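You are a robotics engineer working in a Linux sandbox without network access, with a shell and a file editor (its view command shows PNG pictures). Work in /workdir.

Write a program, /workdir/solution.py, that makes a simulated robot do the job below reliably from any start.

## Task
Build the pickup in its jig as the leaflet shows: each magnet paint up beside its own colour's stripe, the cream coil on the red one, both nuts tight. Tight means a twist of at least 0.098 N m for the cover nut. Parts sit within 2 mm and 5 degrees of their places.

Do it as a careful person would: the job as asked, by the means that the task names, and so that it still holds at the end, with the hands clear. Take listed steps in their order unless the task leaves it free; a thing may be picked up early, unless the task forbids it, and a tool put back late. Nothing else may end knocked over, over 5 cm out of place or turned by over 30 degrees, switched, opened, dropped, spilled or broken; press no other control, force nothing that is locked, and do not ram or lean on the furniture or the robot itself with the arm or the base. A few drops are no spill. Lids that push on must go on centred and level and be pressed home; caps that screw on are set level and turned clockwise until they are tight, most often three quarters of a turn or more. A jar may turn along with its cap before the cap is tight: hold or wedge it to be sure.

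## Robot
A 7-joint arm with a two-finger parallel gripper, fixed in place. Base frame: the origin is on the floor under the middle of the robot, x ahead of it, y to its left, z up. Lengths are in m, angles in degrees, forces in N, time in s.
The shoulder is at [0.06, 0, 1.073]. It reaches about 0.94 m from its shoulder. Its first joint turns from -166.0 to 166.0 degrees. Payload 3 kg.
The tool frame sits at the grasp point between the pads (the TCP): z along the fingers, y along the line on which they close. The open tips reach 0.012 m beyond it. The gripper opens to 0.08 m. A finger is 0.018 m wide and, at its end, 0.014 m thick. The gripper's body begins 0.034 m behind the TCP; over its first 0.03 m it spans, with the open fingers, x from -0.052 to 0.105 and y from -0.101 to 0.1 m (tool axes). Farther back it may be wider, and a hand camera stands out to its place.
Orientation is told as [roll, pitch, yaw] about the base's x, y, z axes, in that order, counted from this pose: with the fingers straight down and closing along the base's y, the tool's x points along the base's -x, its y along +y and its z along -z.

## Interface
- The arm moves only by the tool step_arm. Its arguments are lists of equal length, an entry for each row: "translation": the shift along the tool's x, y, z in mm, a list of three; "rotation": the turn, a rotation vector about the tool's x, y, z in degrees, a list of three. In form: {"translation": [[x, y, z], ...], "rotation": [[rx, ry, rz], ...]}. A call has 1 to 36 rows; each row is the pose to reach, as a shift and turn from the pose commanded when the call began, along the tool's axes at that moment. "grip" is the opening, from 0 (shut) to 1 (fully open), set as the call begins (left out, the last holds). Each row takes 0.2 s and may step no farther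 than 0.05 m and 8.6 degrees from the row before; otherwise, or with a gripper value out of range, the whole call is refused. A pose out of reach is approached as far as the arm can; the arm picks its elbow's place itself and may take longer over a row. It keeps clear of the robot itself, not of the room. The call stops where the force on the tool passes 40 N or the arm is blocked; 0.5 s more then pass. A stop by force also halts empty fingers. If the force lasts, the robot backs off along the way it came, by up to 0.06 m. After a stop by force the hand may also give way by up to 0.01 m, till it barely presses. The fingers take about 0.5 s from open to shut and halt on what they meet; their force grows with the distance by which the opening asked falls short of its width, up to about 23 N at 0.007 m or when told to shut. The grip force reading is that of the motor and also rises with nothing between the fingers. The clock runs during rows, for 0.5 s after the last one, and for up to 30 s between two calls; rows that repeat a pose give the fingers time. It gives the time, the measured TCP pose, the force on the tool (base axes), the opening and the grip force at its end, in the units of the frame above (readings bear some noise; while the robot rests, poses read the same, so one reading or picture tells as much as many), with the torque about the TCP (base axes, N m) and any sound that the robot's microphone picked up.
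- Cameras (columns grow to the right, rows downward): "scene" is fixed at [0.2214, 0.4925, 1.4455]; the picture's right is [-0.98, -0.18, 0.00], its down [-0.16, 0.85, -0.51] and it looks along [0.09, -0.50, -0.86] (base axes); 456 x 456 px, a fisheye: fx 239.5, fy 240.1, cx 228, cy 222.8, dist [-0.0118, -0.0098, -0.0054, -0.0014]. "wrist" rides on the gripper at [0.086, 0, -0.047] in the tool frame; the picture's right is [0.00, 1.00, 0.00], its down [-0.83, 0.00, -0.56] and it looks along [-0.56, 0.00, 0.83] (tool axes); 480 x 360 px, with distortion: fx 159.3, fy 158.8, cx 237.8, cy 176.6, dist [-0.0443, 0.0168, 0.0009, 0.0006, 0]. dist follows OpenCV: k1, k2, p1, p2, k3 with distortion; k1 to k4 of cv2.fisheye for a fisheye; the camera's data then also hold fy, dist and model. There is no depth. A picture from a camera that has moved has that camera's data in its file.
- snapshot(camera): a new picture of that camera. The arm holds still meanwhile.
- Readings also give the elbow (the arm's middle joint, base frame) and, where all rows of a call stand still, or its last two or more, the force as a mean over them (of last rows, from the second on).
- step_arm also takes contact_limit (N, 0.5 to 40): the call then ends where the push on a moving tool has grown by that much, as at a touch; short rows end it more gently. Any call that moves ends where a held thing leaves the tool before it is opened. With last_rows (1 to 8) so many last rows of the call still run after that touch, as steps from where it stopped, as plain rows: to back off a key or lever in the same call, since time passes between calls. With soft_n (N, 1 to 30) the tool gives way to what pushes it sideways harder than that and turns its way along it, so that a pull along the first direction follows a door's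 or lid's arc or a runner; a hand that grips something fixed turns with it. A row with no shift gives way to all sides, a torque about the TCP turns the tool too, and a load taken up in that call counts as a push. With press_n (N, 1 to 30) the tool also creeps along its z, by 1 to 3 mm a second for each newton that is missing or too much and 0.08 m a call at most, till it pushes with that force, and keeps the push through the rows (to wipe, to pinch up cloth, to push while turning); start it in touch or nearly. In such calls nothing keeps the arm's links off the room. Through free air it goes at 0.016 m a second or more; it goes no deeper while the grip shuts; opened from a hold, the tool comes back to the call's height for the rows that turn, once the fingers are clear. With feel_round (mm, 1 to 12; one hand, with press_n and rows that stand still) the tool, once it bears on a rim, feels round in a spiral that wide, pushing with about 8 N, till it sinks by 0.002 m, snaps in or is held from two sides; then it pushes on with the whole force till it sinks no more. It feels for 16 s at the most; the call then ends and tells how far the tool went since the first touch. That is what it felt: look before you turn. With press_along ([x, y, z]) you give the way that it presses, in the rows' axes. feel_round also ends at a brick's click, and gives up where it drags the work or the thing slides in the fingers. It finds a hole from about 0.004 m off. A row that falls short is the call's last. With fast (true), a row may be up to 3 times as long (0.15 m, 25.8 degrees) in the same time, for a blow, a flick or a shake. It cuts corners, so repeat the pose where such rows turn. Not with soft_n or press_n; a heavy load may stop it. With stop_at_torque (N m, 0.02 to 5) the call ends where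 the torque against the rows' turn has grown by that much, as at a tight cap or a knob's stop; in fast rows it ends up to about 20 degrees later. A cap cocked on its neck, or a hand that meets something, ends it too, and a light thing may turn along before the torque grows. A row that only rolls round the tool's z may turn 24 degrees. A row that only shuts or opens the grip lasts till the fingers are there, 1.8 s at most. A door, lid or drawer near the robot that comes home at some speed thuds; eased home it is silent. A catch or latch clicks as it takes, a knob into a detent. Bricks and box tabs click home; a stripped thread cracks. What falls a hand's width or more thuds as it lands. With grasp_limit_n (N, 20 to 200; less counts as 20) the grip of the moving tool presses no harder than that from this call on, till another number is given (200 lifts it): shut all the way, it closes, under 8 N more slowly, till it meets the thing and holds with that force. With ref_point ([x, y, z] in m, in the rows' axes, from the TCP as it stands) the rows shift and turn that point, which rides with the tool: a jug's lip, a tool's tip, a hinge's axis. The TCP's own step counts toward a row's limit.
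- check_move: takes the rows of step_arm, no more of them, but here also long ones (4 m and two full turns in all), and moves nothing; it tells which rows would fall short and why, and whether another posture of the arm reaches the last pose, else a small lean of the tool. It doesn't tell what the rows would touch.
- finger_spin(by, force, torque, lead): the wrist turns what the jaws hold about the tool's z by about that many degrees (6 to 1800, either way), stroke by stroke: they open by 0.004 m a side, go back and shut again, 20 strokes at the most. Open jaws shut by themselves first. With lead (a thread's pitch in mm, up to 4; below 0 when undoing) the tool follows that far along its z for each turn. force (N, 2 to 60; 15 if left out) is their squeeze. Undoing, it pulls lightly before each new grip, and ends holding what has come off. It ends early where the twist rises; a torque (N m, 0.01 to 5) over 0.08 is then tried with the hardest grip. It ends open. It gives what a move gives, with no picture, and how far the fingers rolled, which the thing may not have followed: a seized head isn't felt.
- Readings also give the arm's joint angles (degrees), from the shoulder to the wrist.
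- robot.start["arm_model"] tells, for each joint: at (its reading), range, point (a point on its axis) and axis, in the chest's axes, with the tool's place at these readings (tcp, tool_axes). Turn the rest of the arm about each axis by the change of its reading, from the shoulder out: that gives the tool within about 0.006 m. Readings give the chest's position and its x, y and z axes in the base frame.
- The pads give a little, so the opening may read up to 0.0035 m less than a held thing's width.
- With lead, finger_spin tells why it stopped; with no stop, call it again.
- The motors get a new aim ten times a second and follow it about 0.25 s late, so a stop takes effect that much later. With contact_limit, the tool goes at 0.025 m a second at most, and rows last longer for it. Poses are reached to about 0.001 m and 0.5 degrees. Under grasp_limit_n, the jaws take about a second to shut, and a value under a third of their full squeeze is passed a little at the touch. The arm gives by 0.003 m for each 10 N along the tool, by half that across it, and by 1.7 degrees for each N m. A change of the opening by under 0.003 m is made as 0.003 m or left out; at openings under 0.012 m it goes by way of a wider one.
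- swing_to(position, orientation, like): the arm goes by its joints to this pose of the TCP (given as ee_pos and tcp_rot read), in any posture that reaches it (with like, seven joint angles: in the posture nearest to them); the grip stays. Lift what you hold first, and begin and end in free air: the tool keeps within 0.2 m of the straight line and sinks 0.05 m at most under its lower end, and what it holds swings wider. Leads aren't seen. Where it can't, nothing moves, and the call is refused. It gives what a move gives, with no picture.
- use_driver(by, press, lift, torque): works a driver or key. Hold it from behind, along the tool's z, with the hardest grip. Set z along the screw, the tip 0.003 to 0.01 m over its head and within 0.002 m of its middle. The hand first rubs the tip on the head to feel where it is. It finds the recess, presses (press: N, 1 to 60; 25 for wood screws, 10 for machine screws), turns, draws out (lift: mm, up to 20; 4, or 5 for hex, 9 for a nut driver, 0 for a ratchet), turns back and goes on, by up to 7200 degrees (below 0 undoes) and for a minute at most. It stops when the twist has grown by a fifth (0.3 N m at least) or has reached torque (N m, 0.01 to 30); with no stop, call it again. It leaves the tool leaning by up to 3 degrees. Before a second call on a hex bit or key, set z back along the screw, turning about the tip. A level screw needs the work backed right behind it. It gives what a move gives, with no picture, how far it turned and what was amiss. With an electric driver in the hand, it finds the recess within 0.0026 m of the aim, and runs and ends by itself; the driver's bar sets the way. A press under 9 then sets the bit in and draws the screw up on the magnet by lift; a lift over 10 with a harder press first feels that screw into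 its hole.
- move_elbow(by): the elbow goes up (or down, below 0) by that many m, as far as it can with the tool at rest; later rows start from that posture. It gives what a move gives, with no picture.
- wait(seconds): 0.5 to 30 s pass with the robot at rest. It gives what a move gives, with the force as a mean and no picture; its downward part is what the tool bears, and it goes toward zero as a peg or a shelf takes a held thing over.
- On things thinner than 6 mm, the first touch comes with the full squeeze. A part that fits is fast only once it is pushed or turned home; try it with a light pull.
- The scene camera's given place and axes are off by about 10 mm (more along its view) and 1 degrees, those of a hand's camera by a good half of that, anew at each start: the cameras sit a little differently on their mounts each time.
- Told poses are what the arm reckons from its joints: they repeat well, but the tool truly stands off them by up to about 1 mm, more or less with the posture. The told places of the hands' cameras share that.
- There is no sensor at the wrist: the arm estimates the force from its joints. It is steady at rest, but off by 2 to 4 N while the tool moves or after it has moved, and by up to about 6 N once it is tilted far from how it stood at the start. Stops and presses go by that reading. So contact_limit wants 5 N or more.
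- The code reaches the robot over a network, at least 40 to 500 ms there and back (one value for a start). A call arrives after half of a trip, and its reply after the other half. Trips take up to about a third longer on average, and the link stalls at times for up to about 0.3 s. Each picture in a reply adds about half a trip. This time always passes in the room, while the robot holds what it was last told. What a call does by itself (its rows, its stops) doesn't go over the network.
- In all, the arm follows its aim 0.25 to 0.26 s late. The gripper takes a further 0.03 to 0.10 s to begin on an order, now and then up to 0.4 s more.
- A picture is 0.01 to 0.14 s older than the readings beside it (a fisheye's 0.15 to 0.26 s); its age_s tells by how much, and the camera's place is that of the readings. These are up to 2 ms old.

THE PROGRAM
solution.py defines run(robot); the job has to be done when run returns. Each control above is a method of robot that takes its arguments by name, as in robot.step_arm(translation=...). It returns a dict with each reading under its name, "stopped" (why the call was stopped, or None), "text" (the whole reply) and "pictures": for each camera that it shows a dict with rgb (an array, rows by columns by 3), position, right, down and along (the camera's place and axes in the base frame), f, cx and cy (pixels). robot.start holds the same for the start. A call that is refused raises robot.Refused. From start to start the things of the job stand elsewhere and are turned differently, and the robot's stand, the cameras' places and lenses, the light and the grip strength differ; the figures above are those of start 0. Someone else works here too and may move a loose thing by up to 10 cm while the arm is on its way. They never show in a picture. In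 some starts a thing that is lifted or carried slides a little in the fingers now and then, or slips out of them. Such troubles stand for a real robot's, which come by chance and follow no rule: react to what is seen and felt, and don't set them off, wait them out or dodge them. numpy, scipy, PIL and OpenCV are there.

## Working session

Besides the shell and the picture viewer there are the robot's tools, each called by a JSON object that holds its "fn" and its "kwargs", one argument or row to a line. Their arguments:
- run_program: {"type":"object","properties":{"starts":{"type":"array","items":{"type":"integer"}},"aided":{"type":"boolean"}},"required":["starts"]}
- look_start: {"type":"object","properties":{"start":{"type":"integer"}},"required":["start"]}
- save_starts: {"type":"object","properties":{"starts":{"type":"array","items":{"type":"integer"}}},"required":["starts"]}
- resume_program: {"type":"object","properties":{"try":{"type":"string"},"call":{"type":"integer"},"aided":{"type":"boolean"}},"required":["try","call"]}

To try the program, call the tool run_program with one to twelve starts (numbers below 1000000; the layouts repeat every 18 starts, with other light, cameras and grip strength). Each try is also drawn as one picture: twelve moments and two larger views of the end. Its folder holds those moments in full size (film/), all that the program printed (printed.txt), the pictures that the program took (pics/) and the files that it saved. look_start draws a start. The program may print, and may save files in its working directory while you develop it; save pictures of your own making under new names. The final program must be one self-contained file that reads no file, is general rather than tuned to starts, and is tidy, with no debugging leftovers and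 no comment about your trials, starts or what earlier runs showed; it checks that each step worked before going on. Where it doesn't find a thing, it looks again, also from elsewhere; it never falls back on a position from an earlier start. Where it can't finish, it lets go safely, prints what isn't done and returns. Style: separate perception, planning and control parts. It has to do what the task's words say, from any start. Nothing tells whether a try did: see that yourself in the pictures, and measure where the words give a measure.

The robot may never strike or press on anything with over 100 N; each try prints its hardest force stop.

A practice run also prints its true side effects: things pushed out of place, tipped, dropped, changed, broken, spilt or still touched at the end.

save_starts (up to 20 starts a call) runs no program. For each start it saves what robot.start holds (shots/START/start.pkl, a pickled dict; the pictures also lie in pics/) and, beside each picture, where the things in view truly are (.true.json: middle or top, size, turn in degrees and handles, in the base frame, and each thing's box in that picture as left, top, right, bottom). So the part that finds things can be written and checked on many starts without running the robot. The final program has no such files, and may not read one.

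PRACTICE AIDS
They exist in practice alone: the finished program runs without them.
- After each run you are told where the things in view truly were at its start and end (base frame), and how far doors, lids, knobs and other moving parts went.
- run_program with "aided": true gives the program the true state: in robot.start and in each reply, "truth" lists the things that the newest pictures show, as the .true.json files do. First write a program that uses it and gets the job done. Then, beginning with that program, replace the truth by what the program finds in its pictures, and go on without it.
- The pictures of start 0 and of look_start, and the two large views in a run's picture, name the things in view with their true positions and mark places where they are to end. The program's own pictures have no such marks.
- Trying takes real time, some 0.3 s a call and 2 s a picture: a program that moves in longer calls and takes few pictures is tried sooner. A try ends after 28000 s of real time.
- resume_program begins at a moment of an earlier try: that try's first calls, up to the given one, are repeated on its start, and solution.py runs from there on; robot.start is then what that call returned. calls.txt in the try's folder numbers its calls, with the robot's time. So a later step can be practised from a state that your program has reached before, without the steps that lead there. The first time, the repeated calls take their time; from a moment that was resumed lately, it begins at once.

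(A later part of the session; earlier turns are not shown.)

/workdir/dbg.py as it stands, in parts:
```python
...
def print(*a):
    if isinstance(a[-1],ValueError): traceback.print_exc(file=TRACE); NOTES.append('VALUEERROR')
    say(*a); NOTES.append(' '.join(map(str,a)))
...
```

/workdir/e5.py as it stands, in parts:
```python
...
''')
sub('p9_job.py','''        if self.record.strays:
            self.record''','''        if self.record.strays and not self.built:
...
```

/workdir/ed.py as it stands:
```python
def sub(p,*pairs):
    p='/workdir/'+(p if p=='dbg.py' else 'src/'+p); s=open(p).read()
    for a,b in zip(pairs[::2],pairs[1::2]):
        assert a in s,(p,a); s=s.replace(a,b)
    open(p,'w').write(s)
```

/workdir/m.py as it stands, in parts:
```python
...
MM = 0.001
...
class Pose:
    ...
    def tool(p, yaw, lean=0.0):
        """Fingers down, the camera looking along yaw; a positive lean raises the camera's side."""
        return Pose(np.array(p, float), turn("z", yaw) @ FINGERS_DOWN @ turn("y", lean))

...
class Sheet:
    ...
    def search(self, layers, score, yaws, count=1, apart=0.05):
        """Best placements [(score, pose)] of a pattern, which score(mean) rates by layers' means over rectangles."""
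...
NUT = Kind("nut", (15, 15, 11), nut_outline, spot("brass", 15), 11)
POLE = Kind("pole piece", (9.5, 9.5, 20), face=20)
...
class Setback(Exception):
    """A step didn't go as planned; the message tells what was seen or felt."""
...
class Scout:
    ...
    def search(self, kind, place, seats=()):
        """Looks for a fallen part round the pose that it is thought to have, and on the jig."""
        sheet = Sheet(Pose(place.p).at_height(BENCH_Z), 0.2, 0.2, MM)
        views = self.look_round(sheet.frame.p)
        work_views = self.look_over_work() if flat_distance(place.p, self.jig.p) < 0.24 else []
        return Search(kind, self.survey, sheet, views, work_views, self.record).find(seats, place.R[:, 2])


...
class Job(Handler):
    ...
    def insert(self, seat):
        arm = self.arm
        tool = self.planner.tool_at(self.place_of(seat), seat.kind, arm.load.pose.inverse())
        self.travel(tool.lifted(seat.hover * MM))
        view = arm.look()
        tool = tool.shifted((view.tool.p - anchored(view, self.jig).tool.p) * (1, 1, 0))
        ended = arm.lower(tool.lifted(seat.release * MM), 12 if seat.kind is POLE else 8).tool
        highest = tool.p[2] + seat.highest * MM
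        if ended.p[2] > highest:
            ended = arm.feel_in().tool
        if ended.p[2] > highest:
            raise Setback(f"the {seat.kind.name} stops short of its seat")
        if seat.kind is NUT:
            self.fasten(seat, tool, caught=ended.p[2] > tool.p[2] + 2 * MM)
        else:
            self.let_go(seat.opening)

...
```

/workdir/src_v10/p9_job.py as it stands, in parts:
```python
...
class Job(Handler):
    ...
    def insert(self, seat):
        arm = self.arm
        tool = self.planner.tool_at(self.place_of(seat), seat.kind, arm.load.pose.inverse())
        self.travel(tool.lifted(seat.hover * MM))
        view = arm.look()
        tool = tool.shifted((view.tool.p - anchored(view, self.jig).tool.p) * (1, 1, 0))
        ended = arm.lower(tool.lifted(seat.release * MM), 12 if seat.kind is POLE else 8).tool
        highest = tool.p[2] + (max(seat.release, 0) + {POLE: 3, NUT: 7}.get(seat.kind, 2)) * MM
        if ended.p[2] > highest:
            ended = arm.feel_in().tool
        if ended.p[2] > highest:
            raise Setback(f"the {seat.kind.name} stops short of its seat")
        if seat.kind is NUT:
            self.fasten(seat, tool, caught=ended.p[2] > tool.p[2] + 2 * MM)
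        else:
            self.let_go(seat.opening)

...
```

```bash
cd /workdir; python - <<'E'
import glob,re
for f in sorted(glob.glob('runs/0[3-6]*/trace.txt')):
    L=open(f).read().split('\n')
    for i,l in enumerate(L):
        m=re.match(r'\[[0-9|]+\] insert (baseplate|red magnet|black coil|blue magnet|cream coil|cover)',l)
        if not m: continue
        for k in range(i+1,min(i+8,len(L))):
            q=re.match(r'\[[0-9|]+\]  lower off \[(.*)\]',L[k])
            if q:
                z=float(q.group(1).split()[2])
                if z>1.9 and z<12:
                    print(f[5:-10],m.group(1),z,'|',' ; '.join(re.sub(r'\[[0-9|]+\] +','',x)[:60] for x in L[k-1:k]+L[k+1:k+8] if re.search('held|feel_in|touch |Setback|seated',x)))
                break
E
```

```text
031_start1025 cover 2.83 | held cover [-1.2 -1.   1.6] tilt 0 vs 0 yaw 180 ; touch 0.9 ; seated cover (array([0.5, 0.3, 8.5]), 0.0)
031_start1027 baseplate 2.72 | held baseplate [1.  0.8 0. ] tilt 1 vs 0 yaw 180 ; feel_in ; held baseplate [ 2.9  1.  -0.4] tilt 0 vs 0 yaw -180
031_start1027 red magnet 3.97 | held red magnet [2.  1.2 2.5] tilt 0 vs 0 yaw 0 ; feel_in ; ! step_arm stopped in row 3: it sank and bears again, or is  ; held red magnet [1.6 1.3 2.5] tilt 1 vs 1 yaw -0 ; Setback: the red magnet stops short of its seat ; held red magnet [2.2 1.  2.7] tilt 0 vs 0 yaw -0
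038_start1053 red magnet 2.09 | held red magnet [-1.6  0.4  1.6] tilt 0 vs 0 yaw 1 ; touch -0.3 ; seated red magnet (array([ -1. , -12.5,   2. ]), 0.3)
038_start1053 black coil 1.95 | held black coil [-0.2  0.7  1.5] tilt 0 vs 0 yaw -0 ; touch -0.6 ; seated black coil (array([ 0. , 12.9,  8. ]), 0.4)
038_start1057 baseplate 3.52 | held baseplate [ 0.3  0.6 -0. ] tilt 0 vs 0 yaw -0 ; feel_in ; ! step_arm stopped in row 3: it sank and bears again, or is  ; held baseplate [0.7 0.5 0.4] tilt 0 vs 0 yaw 0 ; touch 1.2 ; seated baseplate (array([ 0.6, -0.1,  0. ]), -0.2)
038_start1057 red magnet 9.56 | held red magnet [0.7 0.4 0.1] tilt 5 vs 0 yaw 179 ; feel_in ; ! step_arm stopped in row 3: it sank and bears again, or is  ; held red magnet [ 0.7  0.7 -0.4] tilt 1 vs 2 yaw 180 ; touch 1.5 ; seated red magnet (array([ -0.3, -13.2,   2. ]), 0.1)
047_start1084 red magnet 10.82 | held red magnet [-1.4 -1.1  0.3] tilt 0 vs 0 yaw -0 ; feel_in ; ! step_arm stopped in row 3: it sank and bears again, or is  ; held red magnet [-1.6 -1.   0.5] tilt 0 vs 0 yaw -0 ; touch 0.4 ; seated red magnet (array([ -0.2, -12.8,   2. ]), -0.5)
048_start1080 black coil 3.44 | held black coil [0.1 1.  1.9] tilt 0 vs 0 yaw 0 ; feel_in ; ! step_arm stopped in row 3: it sank and bears again, or is  ; held black coil [0.4 1.1 2.2] tilt 1 vs 1 yaw 0 ; Setback: the black coil stops short of its seat ; held black coil [0.5 1.2 2.2] tilt 0 vs 0 yaw 0
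051_start125 blue magnet 6.35 | held blue magnet [ 1.7  0.3 -0.3] tilt 0 vs 0 yaw -0 ; feel_in ; held blue magnet [ 1.9  0.4 -0.3] tilt 1 vs 1 yaw 0 ; touch 0.3 ; seated blue magnet (array([-0.4, 13. ,  2. ]), -0.0)
052_start128 baseplate 3.69 | held baseplate [-1.1  0.3  0.2] tilt 0 vs 0 yaw -180 ; feel_in ; held baseplate [-2.1  0.5 -0.7] tilt 0 vs 0 yaw 180 ; touch 0.4 ; seated baseplate (array([ 0.4, -0.2,  0. ]), -0.0)
052_start129 black coil 3.6 | held black coil [1.2 1.5 3.1] tilt 0 vs 0 yaw -0 ; feel_in ; ! step_arm stopped in row 3: it sank and bears again, or is  ; held black coil [1.  1.5 1.9] tilt 1 vs 1 yaw -0 ; Setback: the black coil stops short of its seat ; held black coil [1.3 0.7 2.1] tilt 0 vs 0 yaw -0
056_start1096 black coil 2.45 | held black coil [-1.   0.3  2. ] tilt 0 vs 0 yaw -0 ; touch 0.1 ; seated black coil (array([ 0.5, 13.3,  8. ]), 0.0)
061_start137 baseplate 3.04 | held baseplate [ 2.  -0.8  1.7] tilt 1 vs 0 yaw -180 ; feel_in ; held baseplate [ 2.4 -0.7  0.9] tilt 0 vs 1 yaw -180 ; touch 0.5 ; seated baseplate (array([0.3, 0.4, 0. ]), 0.0)
```

```bash
cd /workdir; cp src_v10/p7_plan.py src/p7_plan.py; python - <<'E'
from ed import sub
sub('p9_job.py',
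'''        highest = tool.p[2] + seat.highest * MM
''','''        highest = tool.p[2] + (max(seat.release, 0) + {POLE: 3, NUT: 7}.get(seat.kind, 2)) * MM
''',
'''        if ended.p[2] > highest:
            raise Setback(f"the {seat.kind.name} stops short''','''        if ended.p[2] > highest + (0 if seat.kind.small else 2 * MM):    # a large part may have slid in the fingers
            raise Setback(f"the {seat.kind.name} stops short''')
E
sh bld.sh; awk 'length>120' m.py; python -c "import solution"; diff src_v10/p9_job.py src/p9_job.py | head -80
```

```text
28a29
>         self.nooks = []       # places that seem too tight for the hand, to be seen from all sides in the next survey
48,56c49,59
<         arm, tried = self.arm, []
<         guesses = spot_jig(arm.snapshot()) + spot_jig(arm.snapshot("scene"))
<         for _ in range(8):
<             guesses = [(score, pose) for score, pose in guesses if 0.3 < flat_distance(pose.p, SHOULDER) < 0.85
<                        and all(flat_distance(pose.p, place) > 0.1 for place in tried)]
<             tried.append(max(guesses, key=lambda guess: guess[0])[1].p if guesses
<                          else SHOULDER + 0.6 * heading(45 * len(tried)))
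<             way = bearing(tried[-1] - SHOULDER)
<             arm.reach_out(Pose.tool(tried[-1] - 0.1 * heading(way), way).at_height(HIGH_Z))
---
>         """Looks from above at the likeliest places in front of the robot, till one of them shows the jig."""
>         arm = self.arm
>         guesses = [(0.6, Pose(SHOULDER + 0.55 * heading(way))) for way in (45, 0, 90, -45)]
>         guesses += spot_jig(arm.snapshot()) + spot_jig(arm.snapshot("scene"))
>         for _ in range(12):
>             guesses = [(score, pose) for score, pose in guesses
>                        if 0.3 < flat_distance(pose.p, SHOULDER) < 0.85 and abs(bearing(pose.p - SHOULDER)) < 110]
>             place = max(guesses, key=lambda guess: guess[0])[1].p
>             way = bearing(place - SHOULDER)
>             with suppress(Setback):
>                 arm.reach_out(Pose.tool(place - 0.1 * heading(way), way).at_height(HIGH_Z))
62c65
<             if met > 0.5 and score + met > 1.05:
---
>             if score + met > 1.3 and flat_distance(jig.p, arm.pose.p) < 0.25:
64c67
<             guesses += seen
---
>             guesses = [(score - (flat_distance(pose.p, place) < 0.1), pose) for score, pose in guesses + seen]
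86a90,91
>         while self.nooks:
>             views += self.look_round(self.nooks.pop())
259a265
>             self.nooks.append(fallen.middle.at_height(BENCH_Z).p)
408c414
<         if ended.p[2] > highest:
---
>         if ended.p[2] > highest + (0 if seat.kind.small else 2 * MM):    # a large part may have slid in the fingers
```

```bash
cd /workdir; ls; ls src; cat bld.sh mk.sh; wc -l src/*.py; ls runs | tail -20
```

```text
at.py
base.py
bld.sh
c1.pkl
c2.pkl
cal.pkl
cal1.py
crop.py
data.py
dbg.py
dims.py
drop.py
e1.py
e2.py
e3.py
e4.py
e5.py
ed.py
fk.py
fs.py
geo.py
j1.pkl
j2.pkl
jigs.pkl
jset.py
lg.py
lib0.py
m.py
m_old.py
m_v7_unaided4.py
mk.sh
o0.txt
o1.txt
o57.txt
old
old_p5.py
pics
pics.bin
recal.py
res.py
runs
s1102.pkl
sheet.py
shots
solution.py
src
src_v1
src_v10
src_v2
src_v3
src_v4
src_v5
src_v6
src_v7
src_v8
src_v9
start0
t1.py
t10.py
t100.py
t101.py
t102.py
t103.py
t104.py
t105.py
t11.py
t12.py
t13.py
t14.py
t15.py
t16.py
t17.py
t18.py
t19.py
t2.py
t20.py
t21.py
t22.py
t23.py
t24.py
t3.py
t30.py
t31.py
t32.py
t33.py
t34.py
t35.py
t36.py
t37.py
t38.py
t39.py
t4.py
t40.py
t41.py
t5.py
t50.py
t51.py
t52.py
t53.py
t54.py
t55.py
t56.py
t57.py
t58.py
t59.py
t6.py
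t60.py
t61.py
t62.py
t63.py
t64.py
t65.py
t66.py
t67.py
t68.py
t69.py
t7.py
t70.py
t71.py
t72.py
t8.py
t80.py
t81.py
t82.py
t83.py
t84.py
t85.py
t86.py
t87.py
t88.py
t89.py
t9.py
t90.py
t91.py
t92.py
t93.py
t94.py
t95.py
t96.py
t97.py
t98.py
t99.py
tr.sh
trace.txt
v
x1.npy
x3.npy
xcov.py
xcr.py
xwood.py
p1_camera.py
p2_view.py
p3_edges.py
p4_jig.py
p5_parts.py
p6_find.py
p6_lost.py
p7_plan.py
p8_arm.py
p9_job.py
x_find.py
x_mount.py
x_nut.py
x_phys.py
x_survey.py
x_t.py
x_tq.py
x_unhook.py
#!/bin/sh
cd /workdir; sh mk.sh; cat m.py dbg.py "$@" > solution.py
#!/bin/sh
cd /workdir; cat src/p[0-9]_*.py > m.py
   105 src/p1_camera.py
   178 src/p2_view.py
   145 src/p3_edges.py
    88 src/p4_jig.py
   195 src/p5_parts.py
   233 src/p6_find.py
   242 src/p6_lost.py
   442 src/p7_plan.py
   209 src/p8_arm.py
   584 src/p9_job.py
    14 src/x_find.py
     1 src/x_mount.py
    18 src/x_nut.py
    93 src/x_phys.py
    39 src/x_survey.py
    28 src/x_t.py
    10 src/x_tq.py
    22 src/x_unhook.py
  2646 total
056_start1096
056_start1097
056_start1098
057_start131
057_start132
057_start133
057_start134
058_start131
059_start131
060_start131
061_start135
061_start136
061_start137
061_start138
062_start1099
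062_start1100
062_start1101
062_start1102
062_start1103
062_start1104
```

```bash
cd /workdir; sh bld.sh; python -m py_compile solution.py && echo ok; cat src/p9_job.py
```

```text
ok


# ======================================================================================
# Control: getting to know the bench
# ======================================================================================

HIGH_Z = BENCH_Z + 0.31
OPEN_HAND = Hand(FULL_GAP / MM)

# Tool poses round the jig that show the camera's mount: ahead and aside (m), height (m), turn and lean.
CALIBRATION_LOOKS = [(0, 0, 0.14, 0, 0), (0.05, 0, 0.085, 0, 22), (0.03, 0, 0.06, 0, 0), (-0.005, 0, 0.085, 0, -22),
                     (0.05, 0, 0.065, -90, 0), (0.02, 0, 0.1, -45, 0), (0.02, 0, 0.1, 45, 0), (0.05, 0, 0.065, 90, 0),
                     (0, 0.12, 0.145, 0, 0), (0, -0.1, 0.145, 0, 0)]
# Tool places in the bench's frame from which all of the bench is seen.
SURVEY_LOOKS = ([(x, y, 0.157) for x, way in ((-0.34, 1), (-0.14, -1), (0.06, 1), (0.25, -1))
                 for y in (-0.15, -0.01, 0.12)[::way]]
                + [(0.25, -0.15, 0.3), (0.44, -0.1, 0.3), (0.42, 0.2, 0.3), (0.25, 0.15, 0.3), (0.05, 0.04, 0.3)])
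# Camera places in the bench's frame from which the work in the jig is checked.
WORK_LOOKS = [(0.09, -0.05, 0.175), (-0.03, -0.05, 0.175), (-0.03, 0.05, 0.175), (0.09, 0.05, 0.175)]


class Scout:
    """Takes the hand camera round, and keeps what is known of the bench."""

    def __init__(self, robot):
        self.arm = Arm(robot)
        self.built = []
        self.phantoms = []    # finds that a closer look didn't bear out
        self.nooks = []       # places that seem too tight for the hand, to be seen from all sides in the next survey
        self.jig = self.survey = self.planner = self.record = None

    def travel(self, target):
        route = target and self.planner.route(self.arm.pose, target, Hand(self.arm.gap, load=self.arm.load))
        if not route:
            raise Setback("there is no free way for the hand")
        self.arm.go(route)

    def straighten_arm(self):
        """Brings elbow and wrist back to the working posture, from which they drift as the tool turns."""
        arm, bench = self.arm, self.planner.bench
        home = Pose.tool(bench.at([0, -0.05, 0.157]), bench.yaw + 90)
        with suppress(Setback):
            self.travel(home)
        arm.rise(HIGH_Z)
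        arm.reach_out(home.at_height(HIGH_Z))
        arm.move(home)

    def find_jig(self):
        """Looks from above at the likeliest places in front of the robot, till one of them shows the jig."""
        arm = self.arm
        guesses = [(0.6, Pose(SHOULDER + 0.55 * heading(way))) for way in (45, 0, 90, -45)]
        guesses += spot_jig(arm.snapshot()) + spot_jig(arm.snapshot("scene"))
        for _ in range(12):
            guesses = [(score, pose) for score, pose in guesses
                       if 0.3 < flat_distance(pose.p, SHOULDER) < 0.85 and abs(bearing(pose.p - SHOULDER)) < 110]
            place = max(guesses, key=lambda guess: guess[0])[1].p
            way = bearing(place - SHOULDER)
            with suppress(Setback):
                arm.reach_out(Pose.tool(place - 0.1 * heading(way), way).at_height(HIGH_Z))
            arm.set_gap(FULL_GAP / MM)
            view = arm.look()
            seen = spot_jig(view)
            score, jig, met = max(((score, *stripes_in(view, pose, (10, 10, 10, 0, 0, 5))) for score, pose in seen),
                                  key=lambda fit: fit[0] + fit[2])
            if score + met > 1.3 and flat_distance(jig.p, arm.pose.p) < 0.25:
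                return jig.at_height(JIG_Z)
            guesses = [(score - (flat_distance(pose.p, place) < 0.1), pose) for score, pose in guesses + seen]
        raise Setback("the jig isn't to be seen")

    def measure_jig(self):
        arm, jig = self.arm, self.find_jig()
        ahead, views, readings = bench_frame(jig).yaw + 90, [], []
        arm.move(Pose.tool(jig.p, ahead).at_height(HIGH_Z))
        for forward, aside, height, spin, lean in CALIBRATION_LOOKS:
            place = jig.p + forward * heading(ahead + spin) + aside * heading(ahead + 90) + height * UP
            views.append(arm.look_from(Pose.tool(place, ahead + spin, lean)))
            readings.append(arm.reply["ee_pos"])
        mount, jig, agreeing = calibrate(views, readings, jig)
        if agreeing < len(views) - 3:
            raise Setback("the pictures of the jig don't agree")
        arm.remount(mount)
        self.jig = jig

    def look_over_bench(self, wanted):
        """Surveys the bench for the wanted kinds of parts; gives the views of the bench and of the jig."""
        bench = bench_frame(self.jig)
        if self.planner:
            self.straighten_arm()
        views = [self.arm.look_from(Pose.tool(bench.at(place), bench.yaw + 90)) for place in SURVEY_LOOKS]
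        while self.nooks:
            views += self.look_round(self.nooks.pop())
        work_views = self.look_over_work()
        self.survey = Survey(views + work_views, self.jig, self.built, wanted, self.phantoms, self.survey)
        self.planner = Planner(self.survey, self.arm.snags)
        self.record = self.record or Record(work_views, self.strays())
        return views, work_views

    def look_over_work(self):
        """Views of the jig from the same four places each time, so that they can be compared."""
        arm, bench = self.arm, bench_frame(self.jig)
        tool = Pose.tool(np.zeros(3), bench.yaw + 180, 25)
        looks = [tool.shifted(bench.at(place) - tool.at(CAMERA_AT)) for place in WORK_LOOKS]
        if self.planner:
            self.travel(reachable(looks[0], 12 * MM))
        return [arm.look_from(look) for look in looks]

    def anchor(self, views):
        return [anchored(view, self.jig) for view in views]

    def look_round(self, place):
        """Views from above, on all sides of a place."""
        views = []
        for way in range(0, 360, 60):
            if look := self.planner.overlook(place + 0.07 * heading(way), self.planner.bench.yaw + 180, 0.16):
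                self.travel(look)
                views.append(self.arm.look())
        return views

    def strays(self):
        """The loose parts on the jig."""
        return [thing for thing in self.survey.loose if (np.abs(self.jig.local(thing.pose.p))[:2] < JIG.half[:2]).all()]

    def inspect(self, thing, earlier=()):
        """Takes a picture and updates the thing's pose from it; a thing that isn't there is forgotten."""
        views = [*earlier, self.arm.look()]
        pose, shown = recognise(thing, views)
        if shown < (0.62 if thing.kind in (NUT, COVER) and not earlier else 0.35 if thing.kind.small else 0.45):
            self.forget(thing)
            raise Missing(f"the {thing.kind.name} isn't where it was seen")
        thing.pose = pose
        return views

    def forget(self, thing):
        self.survey.things.remove(thing)
        self.phantoms.append(thing)

    def visit(self, thing):
        """Looks at a thing from close above it."""
        if abs(self.arm.reply["joint angles"][2]) > 30:
            self.straighten_arm()
        yaw = self.planner.bench.yaw + 90
        if grasp := self.planner.any_grasp(thing):
            yaw = (thing.pose @ grasp).yaw
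        self.travel(self.planner.viewpoint(thing, yaw))
        views = self.inspect(thing)
        if thing.kind in COILS:
            self.travel(self.planner.overlook(thing.pose.p, yaw, 0.12))
            views = self.inspect(thing, views)
            if rounder_ahead(thing, views[-1]) < 0:
                thing.pose = thing.pose @ Pose.level([0, 0, 0], 180)
        return views

    def search(self, kind, place, seats=()):
        """Looks for a fallen part round the pose that it is thought to have, and on the jig."""
        sheet = Sheet(Pose(place.p).at_height(BENCH_Z), 0.2, 0.2, MM)
        views = self.look_round(sheet.frame.p)
        work_views = self.look_over_work() if flat_distance(place.p, self.jig.p) < 0.24 else []
        return Search(kind, self.survey, sheet, views, work_views, self.record).find(seats, place.R[:, 2])


# ======================================================================================
# Control: handling the parts
# ======================================================================================

class Handler(Scout):
    """Takes parts up and sets them down."""

    def take(self, thing, grasp, views):
        """Shuts the fingers on a thing and leaves it standing."""
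        handling = HANDLING[thing.kind]
        over = max(thing.top - (thing.pose @ grasp).p[2] + TIP, 0) + 14 * MM
        self.travel(self.planner.above(thing.pose @ grasp, OPEN_HAND, over))
        self.inspect(thing, views)
        try:
            tool = self.arm.grip(thing.pose @ grasp, handling.opening, handling.widths, thing.kind.name)
        except Setback:
            if self.arm.gap < 2:
                self.forget(thing)
            raise
        self.survey.things.remove(thing)
        return tool

    def lift(self, load):
        self.arm.load = load
        self.arm.move(self.arm.pose.lifted(12 * MM), step=4 * MM)

    def pick(self, thing, grasp, views):
        self.lift(Thing(thing.kind, centred(self.take(thing, grasp, views).inverse() @ thing.pose, thing.kind)))

    def let_go(self, opening):
        self.arm.set_gap(opening)
        self.withdraw()

    def withdraw(self):
        """Draws the hand up, and then opens it fully."""
        self.arm.move(self.planner.above(self.arm.pose, OPEN_HAND, 30 * MM), step=0.01)
        self.arm.set_gap(FULL_GAP / MM)

    def set_down(self, tool, kind=None):
        """Sets the load on the bare bench, where it is then of the given kind."""
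        arm, load = self.arm, self.arm.load
        self.travel(tool and tool.lifted(12 * MM))
        arm.look()
        ended = arm.lower(tool.lifted(-0.5 * MM), 6).tool
        if ended.p[2] > tool.p[2] + 12 * MM:
            raise Setback("something is in the way on the bench")
        held = ended @ load.pose
        foot = Pose.level(held.at(load.kind.half[2] * UP), held.yaw).at_height(BENCH_Z)
        self.survey.things.append(Thing(kind or load.kind, foot, 3.0))
        self.let_go(arm.gap + 12)

    def slide(self, rest, target):
        """Slides the magnet rest along the bench by one of its rails."""
        arm, views = self.arm, self.visit(rest)
        grasp = target and self.planner.any_grasp(rest, bound_for=target)
        if not grasp:
            raise Setback("the magnet rest can't be slid")
        self.take(rest, grasp, views)
        start = arm.pose
        end = start.shifted(target.p - rest.pose.p)
        way = [pose.lifted(2 * MM) for pose in (start, *line(start, end, 4 * MM))]
        arm.follow(way + [end], contact_limit=20)
        for thing in [*riders(rest, self.survey.loose), rest]:
            thing.pose = thing.pose.shifted((arm.pose.p - start.p) * (1, 1, 0))
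        self.survey.things.append(rest)
        self.let_go(HANDLING[REST].opening)

    def hover(self, tool, depth=0.0):
        """Comes to rest over a pose whose fingertips lie `depth` under a part's top."""
        self.travel(self.planner.above(tool, OPEN_HAND, depth + 26 * MM))
        self.arm.look()

    def touch(self, tool):
        """Lowers the shut fingertips onto something; tells how far over the given pose they meet it."""
        self.hover(tool)
        self.arm.set_gap(0)
        return self.arm.lower(tool.lifted(-2.5 * MM), 6).tool.p[2] - tool.p[2] - TOUCH

    def feel(self, thing):
        """How far the middle of a thing's top lies over where it should, as the fingertips have it."""
        high = self.touch(self.planner.probe(thing))
        self.withdraw()
        return high

    def gauge_height(self):
        """Takes the fingertips' true height from a touch on the bare jig."""
        high = self.feel(*self.survey.of_kind(JIG))
        if high > 4 * MM:
            raise Setback("the fingertips meet something on the jig")
        self.arm.remount(replace(self.arm.mount, told_at=self.arm.mount.told_at - high * UP))

    def stroke(self, tool, shift, step):
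        """Presses the shut fingertips on what is under a pose, and draws them along."""
        arm = self.arm
        self.touch(tool)
        arm.follow(line(arm.pose, arm.pose.shifted(shift), step), press_n=7, press_along=(-UP @ arm.pose.R).tolist())
        arm.pose = arm.reading()
        self.withdraw()

    def drag(self, fallen):
        """Draws a fallen part along under the fingertips; gives the place where it then is."""
        shift = self.planner.way_out(fallen)
        tool = self.planner.drag(fallen, shift)
        if not tool:
            self.nooks.append(fallen.middle.at_height(BENCH_Z).p)
            raise Setback(f"the hand can't get at the {fallen.kind.name}")
        self.stroke(tool, shift, 2 * MM)
        return fallen.middle.shifted(shift)

    def lift_off(self, fallen, sequel=lambda fallen: True, tipping=False):
        """Brings a fallen part to a free spot that suits the sequel, or else a little way on; gives its new place."""
        grasp = self.planner.rough_grasp(fallen, tipping)
        if not grasp:
            return self.drag(fallen)
        tool, width, opening = grasp
        self.hover(tool, fallen.skin[:, 2].max() + TIP - tool.p[2])
        tool = self.arm.grip(tool, opening, (min(width, fallen.kind.half.min() / MM), opening), fallen.kind.name)
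        self.lift(self.planner.rough_load(fallen, tool, tipping))
        middle = (tool @ self.arm.load.pose).inverse() @ fallen.middle
        self.set_down(self.planner.put_down(self.arm.load, fallen.middle.p,
                                            lambda thing: sequel(Fallen(fallen.kind, thing.pose @ middle))))
        return self.survey.things.pop().pose @ middle

    def tip(self, fallen):
        """Lets a nut go at such a slant that it falls a quarter turn nearer to the right way up."""
        def can_tip(nut):
            return self.planner.rough_grasp(nut, tipping=True)

        return self.lift_off(fallen, tipping=True) if can_tip(fallen) else self.lift_off(fallen, can_tip)

    def topple(self, fallen):
        """Tips over a part that stands on its edge, as one does a book; gives the place where it then is."""
        plan = self.planner.topple(fallen)
        if not plan:
            return self.lift_off(fallen, self.planner.topple)
        tool, shift = plan
        self.arm.snags.append(tool)    # should it stay standing, it is tried another way
        self.stroke(tool, shift, MM)
        return Pose(fallen.middle.p + shift / 2)

    def turn_over(self, fallen):
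        """Lets a part that lies upside down fall end over end; gives the place where it then is."""
        arm, handling, poses = self.arm, HANDLING[fallen.kind], self.planner.somersault(fallen)
        if not poses:
            return self.lift_off(fallen, self.planner.somersault)
        self.hover(poses[0])
        arm.grip(poses[0], handling.opening, handling.widths, fallen.kind.name)
        arm.go(poses)
        arm.set_gap(handling.width + 23)
        arm.move(arm.pose.lifted(0.75 * fallen.kind.size[0] * MM), step=5 * MM)
        arm.move(Pose(arm.pose.p, poses[0].R))
        arm.set_gap(FULL_GAP / MM)
        return Pose(2 * poses[-1].p - fallen.middle.p)


# ======================================================================================
# Control: the job
# ======================================================================================

class Job(Handler):
    """Works through the leaflet's steps, and takes up again after each setback."""

    PATIENCE = 20    # setbacks in a row

    def __init__(self, robot):
        super().__init__(robot)
        self.todo = list(BUILD)
        self.slack = []          # the seats of nuts that are screwed down but weren't felt to be tight
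        self.rest_home = None    # where the magnet rest stood, while it is slid away from there

    # ---- getting a part into the fingers

    def seat_for(self, thing):
        return next(seat for seat in self.todo if seat.kind is thing.kind.part)

    def next_grasp(self, thing):
        """The grasp that brings a part on its way: into its seat or, for a lying pole, onto its foot."""
        if thing.kind is LYING_POLE:
            return self.planner.scoop(thing)
        seat = self.seat_for(thing)
        return self.planner.fitting_grasp(thing, seat, self.jig @ Pose.level(np.array(seat.at) * MM))

    def move_aside(self, thing, views=None):
        """Takes a part to a free spot, if possible one from which it can go on in one move."""
        views = views or self.visit(thing)
        grasp = self.planner.any_grasp(thing)
        if not grasp:
            return self.make_room(thing)
        self.pick(thing, grasp, views)
        self.set_down(self.planner.put_down(self.arm.load, thing.pose.p, self.next_grasp))

    def make_room(self, thing):
        rests = [rest for rest in self.survey.of_kind(REST) if riders(rest, [thing])]
        if blocker := self.planner.blocker(thing):
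            self.move_aside(blocker)
        elif rests:
            self.rest_home = self.rest_home or rests[0].pose
            self.slide(rests[0], self.planner.slide(rests[0]))
        else:
            self.survey.things.remove(thing)
            self.retrieve(thing.kind.part, self.lift_off(Fallen.like(thing)))

    def clear_jig(self):
        for _ in range(12):
            if strays := self.strays():
                self.move_aside(max(strays, key=lambda thing: (bool(self.planner.any_grasp(thing)), thing.belief)))
        if self.record.strays and not self.built:
            self.record = Record(self.look_over_work(), self.strays())

    def choose(self, kind):
        """The loose part of a kind that is surest and easiest to take."""
        things = [thing for thing in self.survey.loose if thing.kind.part is kind]
        if not things:
            raise Missing(f"no {kind.name} is to be seen")
        things = [thing for thing in things if thing.belief > Survey.CERTAIN] or things
        things.sort(key=lambda thing: (thing.kind is LYING_POLE, -thing.belief))
        return next((thing for thing in things if self.next_grasp(thing)), things[0])

    def fetch(self, seat):
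        """Ends with a part for the seat in the fingers, held so that it can go in."""
        for _ in range(6):
            thing = self.choose(seat.kind)
            views = self.visit(thing)
            grasp = self.next_grasp(thing)
            if not grasp:
                self.move_aside(thing, views)
                continue
            self.pick(thing, grasp, views)
            if thing.kind is seat.kind:
                return
            self.set_down(self.planner.stand_up(self.arm.load, thing.pose.p), POLE)
        raise Setback(f"the {seat.kind.name} can't be taken as its seat needs")

    # ---- putting it in

    def place_of(self, seat):
        """The seat's pose, reckoned from the part that takes it."""
        place = (self.built[0].pose if self.built else self.jig) @ Pose.level(np.array(seat.at) * MM)
        if seat.kind is POLE:
            coils = [thing.pose for thing in self.built if thing.kind in COILS]
            return min(coils, key=lambda coil: flat_distance(coil.p, place.p)) @ Pose.level([seat.at[0] * MM, 0, 0])
        return place

    def insert(self, seat):
        arm = self.arm
        tool = self.planner.tool_at(self.place_of(seat), seat.kind, arm.load.pose.inverse())
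        self.travel(tool.lifted(seat.hover * MM))
        view = arm.look()
        tool = tool.shifted((view.tool.p - anchored(view, self.jig).tool.p) * (1, 1, 0))
        ended = arm.lower(tool.lifted(seat.release * MM), 12 if seat.kind is POLE else 8).tool
        highest = tool.p[2] + (max(seat.release, 0) + {POLE: 3, NUT: 7}.get(seat.kind, 2)) * MM
        if ended.p[2] > highest:
            ended = arm.feel_in().tool
        if ended.p[2] > highest + (0 if seat.kind.small else 2 * MM):    # a large part may have slid in the fingers
            raise Setback(f"the {seat.kind.name} stops short of its seat")
        if seat.kind is NUT:
            self.fasten(seat, tool, caught=ended.p[2] > tool.p[2] + 2 * MM)
        else:
            self.let_go(seat.opening)

    def fasten(self, seat, tool, caught):
        """Tightens the nut on its stud; one whose thread doesn't take is upside down, and comes off to be turned."""
        tight = caught and self.arm.screw(tool, seat.opening)
        self.let_go(seat.opening)
        if caught and not tight and self.feels_seated(seat):
            self.slack.append(seat)
        elif not tight:
            place = self.tip(Fallen(NUT, self.place_of(seat).lifted(NUT.half[2]) @ OVERTURNED))
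            raise Astray("the nut's thread didn't take", NUT, place)

    def feels_seated(self, seat):
        """Whether the fingertips meet the part at the height that it has in its seat."""
        return abs(self.feel(Thing(seat.kind, self.place_of(seat)))) < 1.9 * MM

    def tick_off(self, seat, views):
        """Enters a part as built, and measures the parts that take the next ones."""
        self.todo.remove(seat)
        self.built.append(Thing(seat.kind, self.place_of(seat)))
        self.survey.things.append(self.built[-1])
        if seat.kind is POLE and self.lacking(Survey.CERTAIN):    # a lost pole may be lying on the work
            self.record.strays.append(copy(self.built[-1]))
        else:
            self.record = Record(views, self.strays())
        takers = {POLE: [BASEPLATE], COVER: [], NUT: []}.get(seat.kind, [BASEPLATE, *COILS])
        views = self.anchor(views)
        for thing in self.built:
            if thing.kind in takers:
                thing.pose = seated_pose(thing, views) or thing.pose

    def do_step(self):
        seat = self.todo[0]
        self.clear_jig()
        if not self.built:
            self.gauge_height()
        self.fetch(seat)
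        self.insert(seat)
        place = self.place_of(seat)
        if not self.feels_seated(seat):
            raise Astray(f"the {seat.kind.name} isn't felt in its seat", seat.kind, place)
        views = self.look_over_work()
        if not seat.kind.small and not seated_pose(Thing(seat.kind, place), self.anchor(views)):
            raise Astray(f"the {seat.kind.name} isn't seen in its seat", seat.kind, place)
        self.tick_off(seat, views)

    # ---- after a setback

    def open_seats(self, kind):
        """The seats whose turn it is, if they are for that kind; a nut can't drop into its seat."""
        return [seat for seat in self.todo if seat.kind is kind is self.todo[0].kind and kind is not NUT]

    def retrieve(self, kind, place):
        """Finds a part near a place and, unless it is in a seat, gets it to lie properly on the bench."""
        for _ in range(6):
            seats = self.open_seats(kind)
            fallen = self.search(kind, place, [self.place_of(seat) for seat in seats])
            if not fallen:
                return
            self.survey.discard_under(fallen.skin)
            seat = next((seat for seat in seats if fallen.is_at(self.place_of(seat))), None)
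            if seat and self.feels_seated(seat):
                return self.tick_off(seat, self.look_over_work())
            if not fallen.on_bench:
                place = self.lift_off(fallen)
            elif kind is NUT and (fallen.lie == "sideways" or fallen.upside_down):
                place = self.tip(fallen)
            elif kind is not POLE and fallen.lie == "sideways":
                place = self.topple(fallen)
            elif fallen.upside_down:
                place = self.turn_over(fallen)
            else:
                self.survey.things.append(fallen.thing())
                with suppress(Missing):
                    return self.visit(self.survey.things[-1])
                place = self.lift_off(fallen)

    def lacking(self, belief=0.0):
        """The kinds of which fewer parts are known, with such belief, than are still needed."""
        known = [thing.kind.part for thing in self.survey.loose if thing.belief > belief]
        needed = [seat.kind for seat in self.todo]
        return [kind for kind in dict.fromkeys(needed) if known.count(kind) < needed.count(kind)]

    def take_stock(self):
        """Surveys the bench, and searches all of it for the parts that the survey lacks."""
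        views, work_views = self.look_over_bench([seat.kind for seat in self.todo])
        for kind in self.lacking(Survey.CERTAIN):
            seats = [self.place_of(seat) for seat in self.open_seats(kind)]
            if fallen := Search(kind, self.survey, self.survey.sheet, views, work_views, self.record).find(seats):
                self.retrieve(kind, fallen.middle)

    def free_hand(self, cramped=False):
        """Gets the fingers empty, open and clear of the parts."""
        arm = self.arm
        if not self.planner:
            return
        if not arm.load:
            arm.set_gap(max(arm.gap + 6, 20))
        if cramped:
            self.straighten_arm()
        if arm.load:
            arm.move(arm.pose.lifted(0.02), step=5 * MM)
            self.set_down(self.planner.put_down(arm.load, arm.pose.p))
        else:
            self.withdraw()

    def recover(self, setback):
        """Gets hand and bench back into a known state."""
        if isinstance(setback, Missing) and not self.lacking():
            return
        self.free_hand(isinstance(setback, Cramped))
        if not self.jig:
            self.measure_jig()
        if isinstance(setback, Astray):
            self.retrieve(setback.kind.part, setback.place)
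        for seat in self.open_seats(POLE)[:1]:    # a pole that has dropped into a hole hardly shows
            if self.feels_seated(seat):
                self.tick_off(seat, self.look_over_work())
        self.take_stock()

    # ---- the whole job

    def put_rest_back(self):
        if self.rest_home and not any(seat.kind in MAGNETS for seat in self.todo):
            for rest in self.survey.of_kind(REST):
                self.slide(rest, self.rest_home)
                self.rest_home = None

    def leave(self):
        """Lets go of anything that is still held, on what is under it, and takes the hand clear."""
        arm = self.arm
        with suppress(Setback, arm.robot.Refused):
            self.free_hand()
        with suppress(Setback, arm.robot.Refused):
            if arm.load:
                arm.lower(arm.pose.lifted(BENCH_Z - arm.pose.at(arm.load.pose.p)[2]), 6)
                arm.set_gap(arm.gap + 12)
        arm.rise(HIGH_Z)

    def run(self):
        setback, in_a_row = Setback("nothing is known yet"), 0
        while self.todo and in_a_row < self.PATIENCE:
            try:
                if setback:
                    self.recover(setback)
                else:
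                    self.put_rest_back()
                setback = None
                if self.todo:
                    self.do_step()
                in_a_row = 0
            except (Setback, self.arm.robot.Refused, ValueError) as trouble:    # the last: a fit with nothing to fit
                print("Setback:", trouble)
                setback, in_a_row = trouble, in_a_row + 1
        self.leave()
        self.report()

    def report(self):
        undone = [f"fitting a {seat.kind.name}" for seat in self.todo] + ["tightening a nut" for _ in self.slack]
        if self.rest_home:
            undone.append("putting the magnet rest back")
        print("Not done: " + ", ".join(undone) if undone else "The pickup is built.")


def run(robot):
    Job(robot).run()
```

{"fn": "run_program", "kwargs": {
  "starts": [1101,1102,1105,1120],
  "aided": true
}}

```text
start 1101: the program ran to its end; ended at 2162 s after 1224 calls; force stops 0; side effects: none; picture: runs/065_start1101/film.png
truly, at the start (base frame, m): baseplate middle [0.593, 0.153, 0.758], turned 21.0 degrees; red magnet middle [0.747, 0.446, 0.757], turned -103.0 degrees; cream coil middle [0.606, -0.092, 0.747], turned 38.0 degrees; blue magnet middle [0.8, 0.434, 0.757], turned -103.0 degrees; black coil middle [0.619, 0.032, 0.747], turned 122.0 degrees; pole piece middle [0.6, 0.518, 0.75], turned 31.0 degrees; pole piece middle [0.564, 0.249, 0.75], turned 94.0 degrees; pole piece middle [0.655, 0.23, 0.75], turned 152.0 degrees; pole piece middle [0.579, 0.325, 0.75], turned 46.0 degrees; pole piece middle [0.566, 0.485, 0.75], turned -107.0 degrees; pole piece middle [0.558, -0.019, 0.75], turned 164.0 degrees; pickup cover middle [0.753, -0.033, 0.748], turned 82.0 degrees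; cage nut middle [0.697, -0.291, 0.905], turned -90.0 degrees; rectifier valve middle [0.697, -0.329, 0.843], turned -90.0 degrees; burnt valve middle [0.713, -0.167, 0.786], turned -90.0 degrees; valve cage middle [0.697, -0.385, 0.864], turned -90.0 degrees
truly, at the end (base frame, m): baseplate middle [0.733, 0.185, 0.77], turned 90.0 degrees; pickup cover middle [0.733, 0.184, 0.769], turned -90.0 degrees; cover nut middle [0.733, 0.124, 0.783], turned -118.0 degrees; cover nut middle [0.733, 0.246, 0.783], turned 116.0 degrees; pickup leaflet middle [1.035, 0.117, 0.873], turned -94.0 degrees; pole holder middle [0.648, 0.39, 0.748], turned -90.0 degrees; magnet rest middle [0.773, 0.44, 0.747], turned -103.0 degrees; burnt valve middle [0.713, -0.167, 0.786], turned -90.0 degrees; valve holder middle [0.713, -0.167, 0.75], turned -86.0 degrees
['1x SLIP nut step 16', '1x Setback: the nut has slipped from the fingers', "1x Setback: the nut's thread didn't take", '1x The pickup is built.']
END todo 0 calls 1224 pics 454 t 2162.4 MB 660 cpu 125

start 1102: the program ran to its end; ended at 2509 s after 1444 calls; force stops 1, the hardest at 40 N; side effects: none; picture: runs/065_start1102/film.png
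truly, at the start (base frame, m): baseplate middle [0.28, 0.476, 0.758], turned 61.0 degrees; red magnet middle [0.297, 0.791, 0.757], turned -23.0 degrees; cream coil middle [0.387, 0.346, 0.747], turned -100.0 degrees; blue magnet middle [0.317, 0.84, 0.757], turned -23.0 degrees; black coil middle [0.495, 0.38, 0.747], turned -51.0 degrees; pole piece middle [0.431, 0.642, 0.75], turned 177.0 degrees; pole piece middle [0.404, 0.702, 0.75], turned 45.0 degrees; pole piece middle [0.369, 0.621, 0.762], turned -4.0 degrees; pole piece middle [0.374, 0.544, 0.762], turned 123.0 degrees; pole piece middle [0.409, 0.538, 0.762], turned 162.0 degrees; pole piece middle [0.378, 0.723, 0.75], turned 107.0 degrees; pole piece middle [0.268, 0.589, 0.75], turned 45.0 degrees; pickup cover middle [0.572, 0.451, 0.748], turned -64.0 degrees; cover nut middle [0.595, 0.574, 0.745], turned 33.0 degrees; cover nut middle [0.679, 0.366, 0.745], turned -108.0 degrees; cage nut middle [0.699, 0.216, 0.905], turned -45.0 degrees
truly, at the end (base frame, m): pickup cover middle [0.388, 0.579, 0.769], turned -45.0 degrees; cover nut middle [0.345, 0.622, 0.783], turned 82.0 degrees; cover nut middle [0.431, 0.535, 0.783], turned 139.0 degrees; pickup leaflet middle [0.67, 0.736, 0.873], turned -51.0 degrees; magnet rest middle [0.311, 0.816, 0.747], turned -23.0 degrees; pole holder middle [0.183, 0.663, 0.748], turned -45.0 degrees; burnt valve middle [0.622, 0.315, 0.786], turned -45.0 degrees; valve holder middle [0.622, 0.315, 0.75], turned -41.0 degrees
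['1x SLIP baseplate step 0', '1x Setback: the baseplate has slipped from the fingers', '1x SLIP red magnet step 1', '1x Setback: the red magnet has slipped from the fingers', '1x SLIP pole piece step 13', '1x Setback: the pole piece has slipped from the fingers', '2x Setback: the arm fell short of its aim', '1x Setback: the arm finds no way over the bench', '1x SLIP cover step 15', '1x Setback: the cover has slipped from the fingers', '1x The pickup is built.']
END todo 0 calls 1436 pics 517 t 2508.8 MB 675 cpu 196

start 1105: the program ran to its end; ended at 2068 s after 988 calls; force stops 0; side effects: none; picture: runs/065_start1105/film.png
truly, at the start (base frame, m): baseplate middle [0.231, 0.439, 0.758], turned 56.0 degrees; red magnet middle [0.207, 0.725, 0.757], turned -68.0 degrees; cream coil middle [0.503, 0.233, 0.747], turned 100.0 degrees; blue magnet middle [0.257, 0.746, 0.757], turned -68.0 degrees; black coil middle [0.333, 0.378, 0.747], turned -21.0 degrees; pole piece middle [0.332, 0.544, 0.762], turned -40.0 degrees; pole piece middle [0.422, 0.557, 0.75], turned 36.0 degrees; pole piece middle [0.376, 0.53, 0.762], turned 8.0 degrees; pole piece middle [0.387, 0.431, 0.75], turned 113.0 degrees; pickup cover middle [0.524, 0.421, 0.748], turned -64.0 degrees; cover nut middle [0.494, 0.571, 0.745], turned -60.0 degrees; cover nut middle [0.662, 0.508, 0.745], turned -88.0 degrees; cage nut middle [0.663, 0.181, 0.905], turned -45.0 degrees; burnt valve middle [0.587, 0.28, 0.786], turned -45.0 degrees; rectifier valve middle [0.69, 0.154, 0.843], turned -45.0 degrees; valve cage middle [0.73, 0.114, 0.864], turned -45.0 degrees
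truly, at the end (base frame, m): pickup cover middle [0.352, 0.543, 0.769], turned -45.0 degrees; cover nut middle [0.395, 0.5, 0.783], turned -24.0 degrees; cover nut middle [0.309, 0.586, 0.783], turned -83.0 degrees; pickup leaflet middle [0.49, 0.827, 0.873], turned -34.0 degrees; magnet rest middle [0.232, 0.735, 0.747], turned -68.0 degrees; pole holder middle [0.147, 0.628, 0.748], turned -45.0 degrees; burnt valve middle [0.587, 0.28, 0.786], turned -45.0 degrees; valve holder middle [0.587, 0.28, 0.75], turned -41.0 degrees
['1x SLIP cream coil step 4', '1x Setback: the cream coil has slipped from the fingers', '1x Setback: the fingers shut to 0 mm on the cream coil', '1x The pickup is built.']
END todo 0 calls 988 pics 353 t 2067.8 MB 563 cpu 116

start 1120: the program ran to its end; ended at 1769 s after 868 calls; force stops 0; side effects: none; picture: runs/065_start1120/film.png
truly, at the start (base frame, m): baseplate middle [0.28, 0.476, 0.758], turned 61.0 degrees; red magnet middle [0.296, 0.791, 0.757], turned -23.0 degrees; cream coil middle [0.387, 0.346, 0.747], turned -100.0 degrees; blue magnet middle [0.317, 0.841, 0.757], turned -23.0 degrees; black coil middle [0.495, 0.38, 0.747], turned -51.0 degrees; pole piece middle [0.43, 0.643, 0.75], turned 177.0 degrees; pole piece middle [0.404, 0.702, 0.75], turned 45.0 degrees; pole piece middle [0.368, 0.622, 0.762], turned -4.0 degrees; pole piece middle [0.074, 0.709, 0.75], turned 47.0 degrees; pole piece middle [0.165, 0.559, 0.75], turned -149.0 degrees; pole piece middle [0.374, 0.544, 0.762], turned 123.0 degrees; pole piece middle [0.409, 0.538, 0.762], turned 162.0 degrees; pole piece middle [0.378, 0.723, 0.75], turned 107.0 degrees; pole piece middle [0.022, 0.743, 0.75],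 turned -105.0 degrees; pole piece middle [0.268, 0.589, 0.75], turned 45.0 degrees; pickup cover middle [0.572, 0.451, 0.748], turned -64.0 degrees
truly, at the end (base frame, m): pickup cover middle [0.388, 0.578, 0.769], turned 135.0 degrees; cover nut middle [0.344, 0.621, 0.783], turned 79.0 degrees; cover nut middle [0.431, 0.536, 0.783], turned 132.0 degrees; pickup leaflet middle [0.67, 0.736, 0.873], turned -51.0 degrees; magnet rest middle [0.304, 0.816, 0.747], turned -22.0 degrees; pole holder middle [0.182, 0.663, 0.748], turned -45.0 degrees; burnt valve middle [0.622, 0.315, 0.786], turned -45.0 degrees; valve holder middle [0.622, 0.315, 0.75], turned -41.0 degrees
['1x The pickup is built.']
END todo 0 calls 868 pics 306 t 1769.2 MB 424 cpu 80
```

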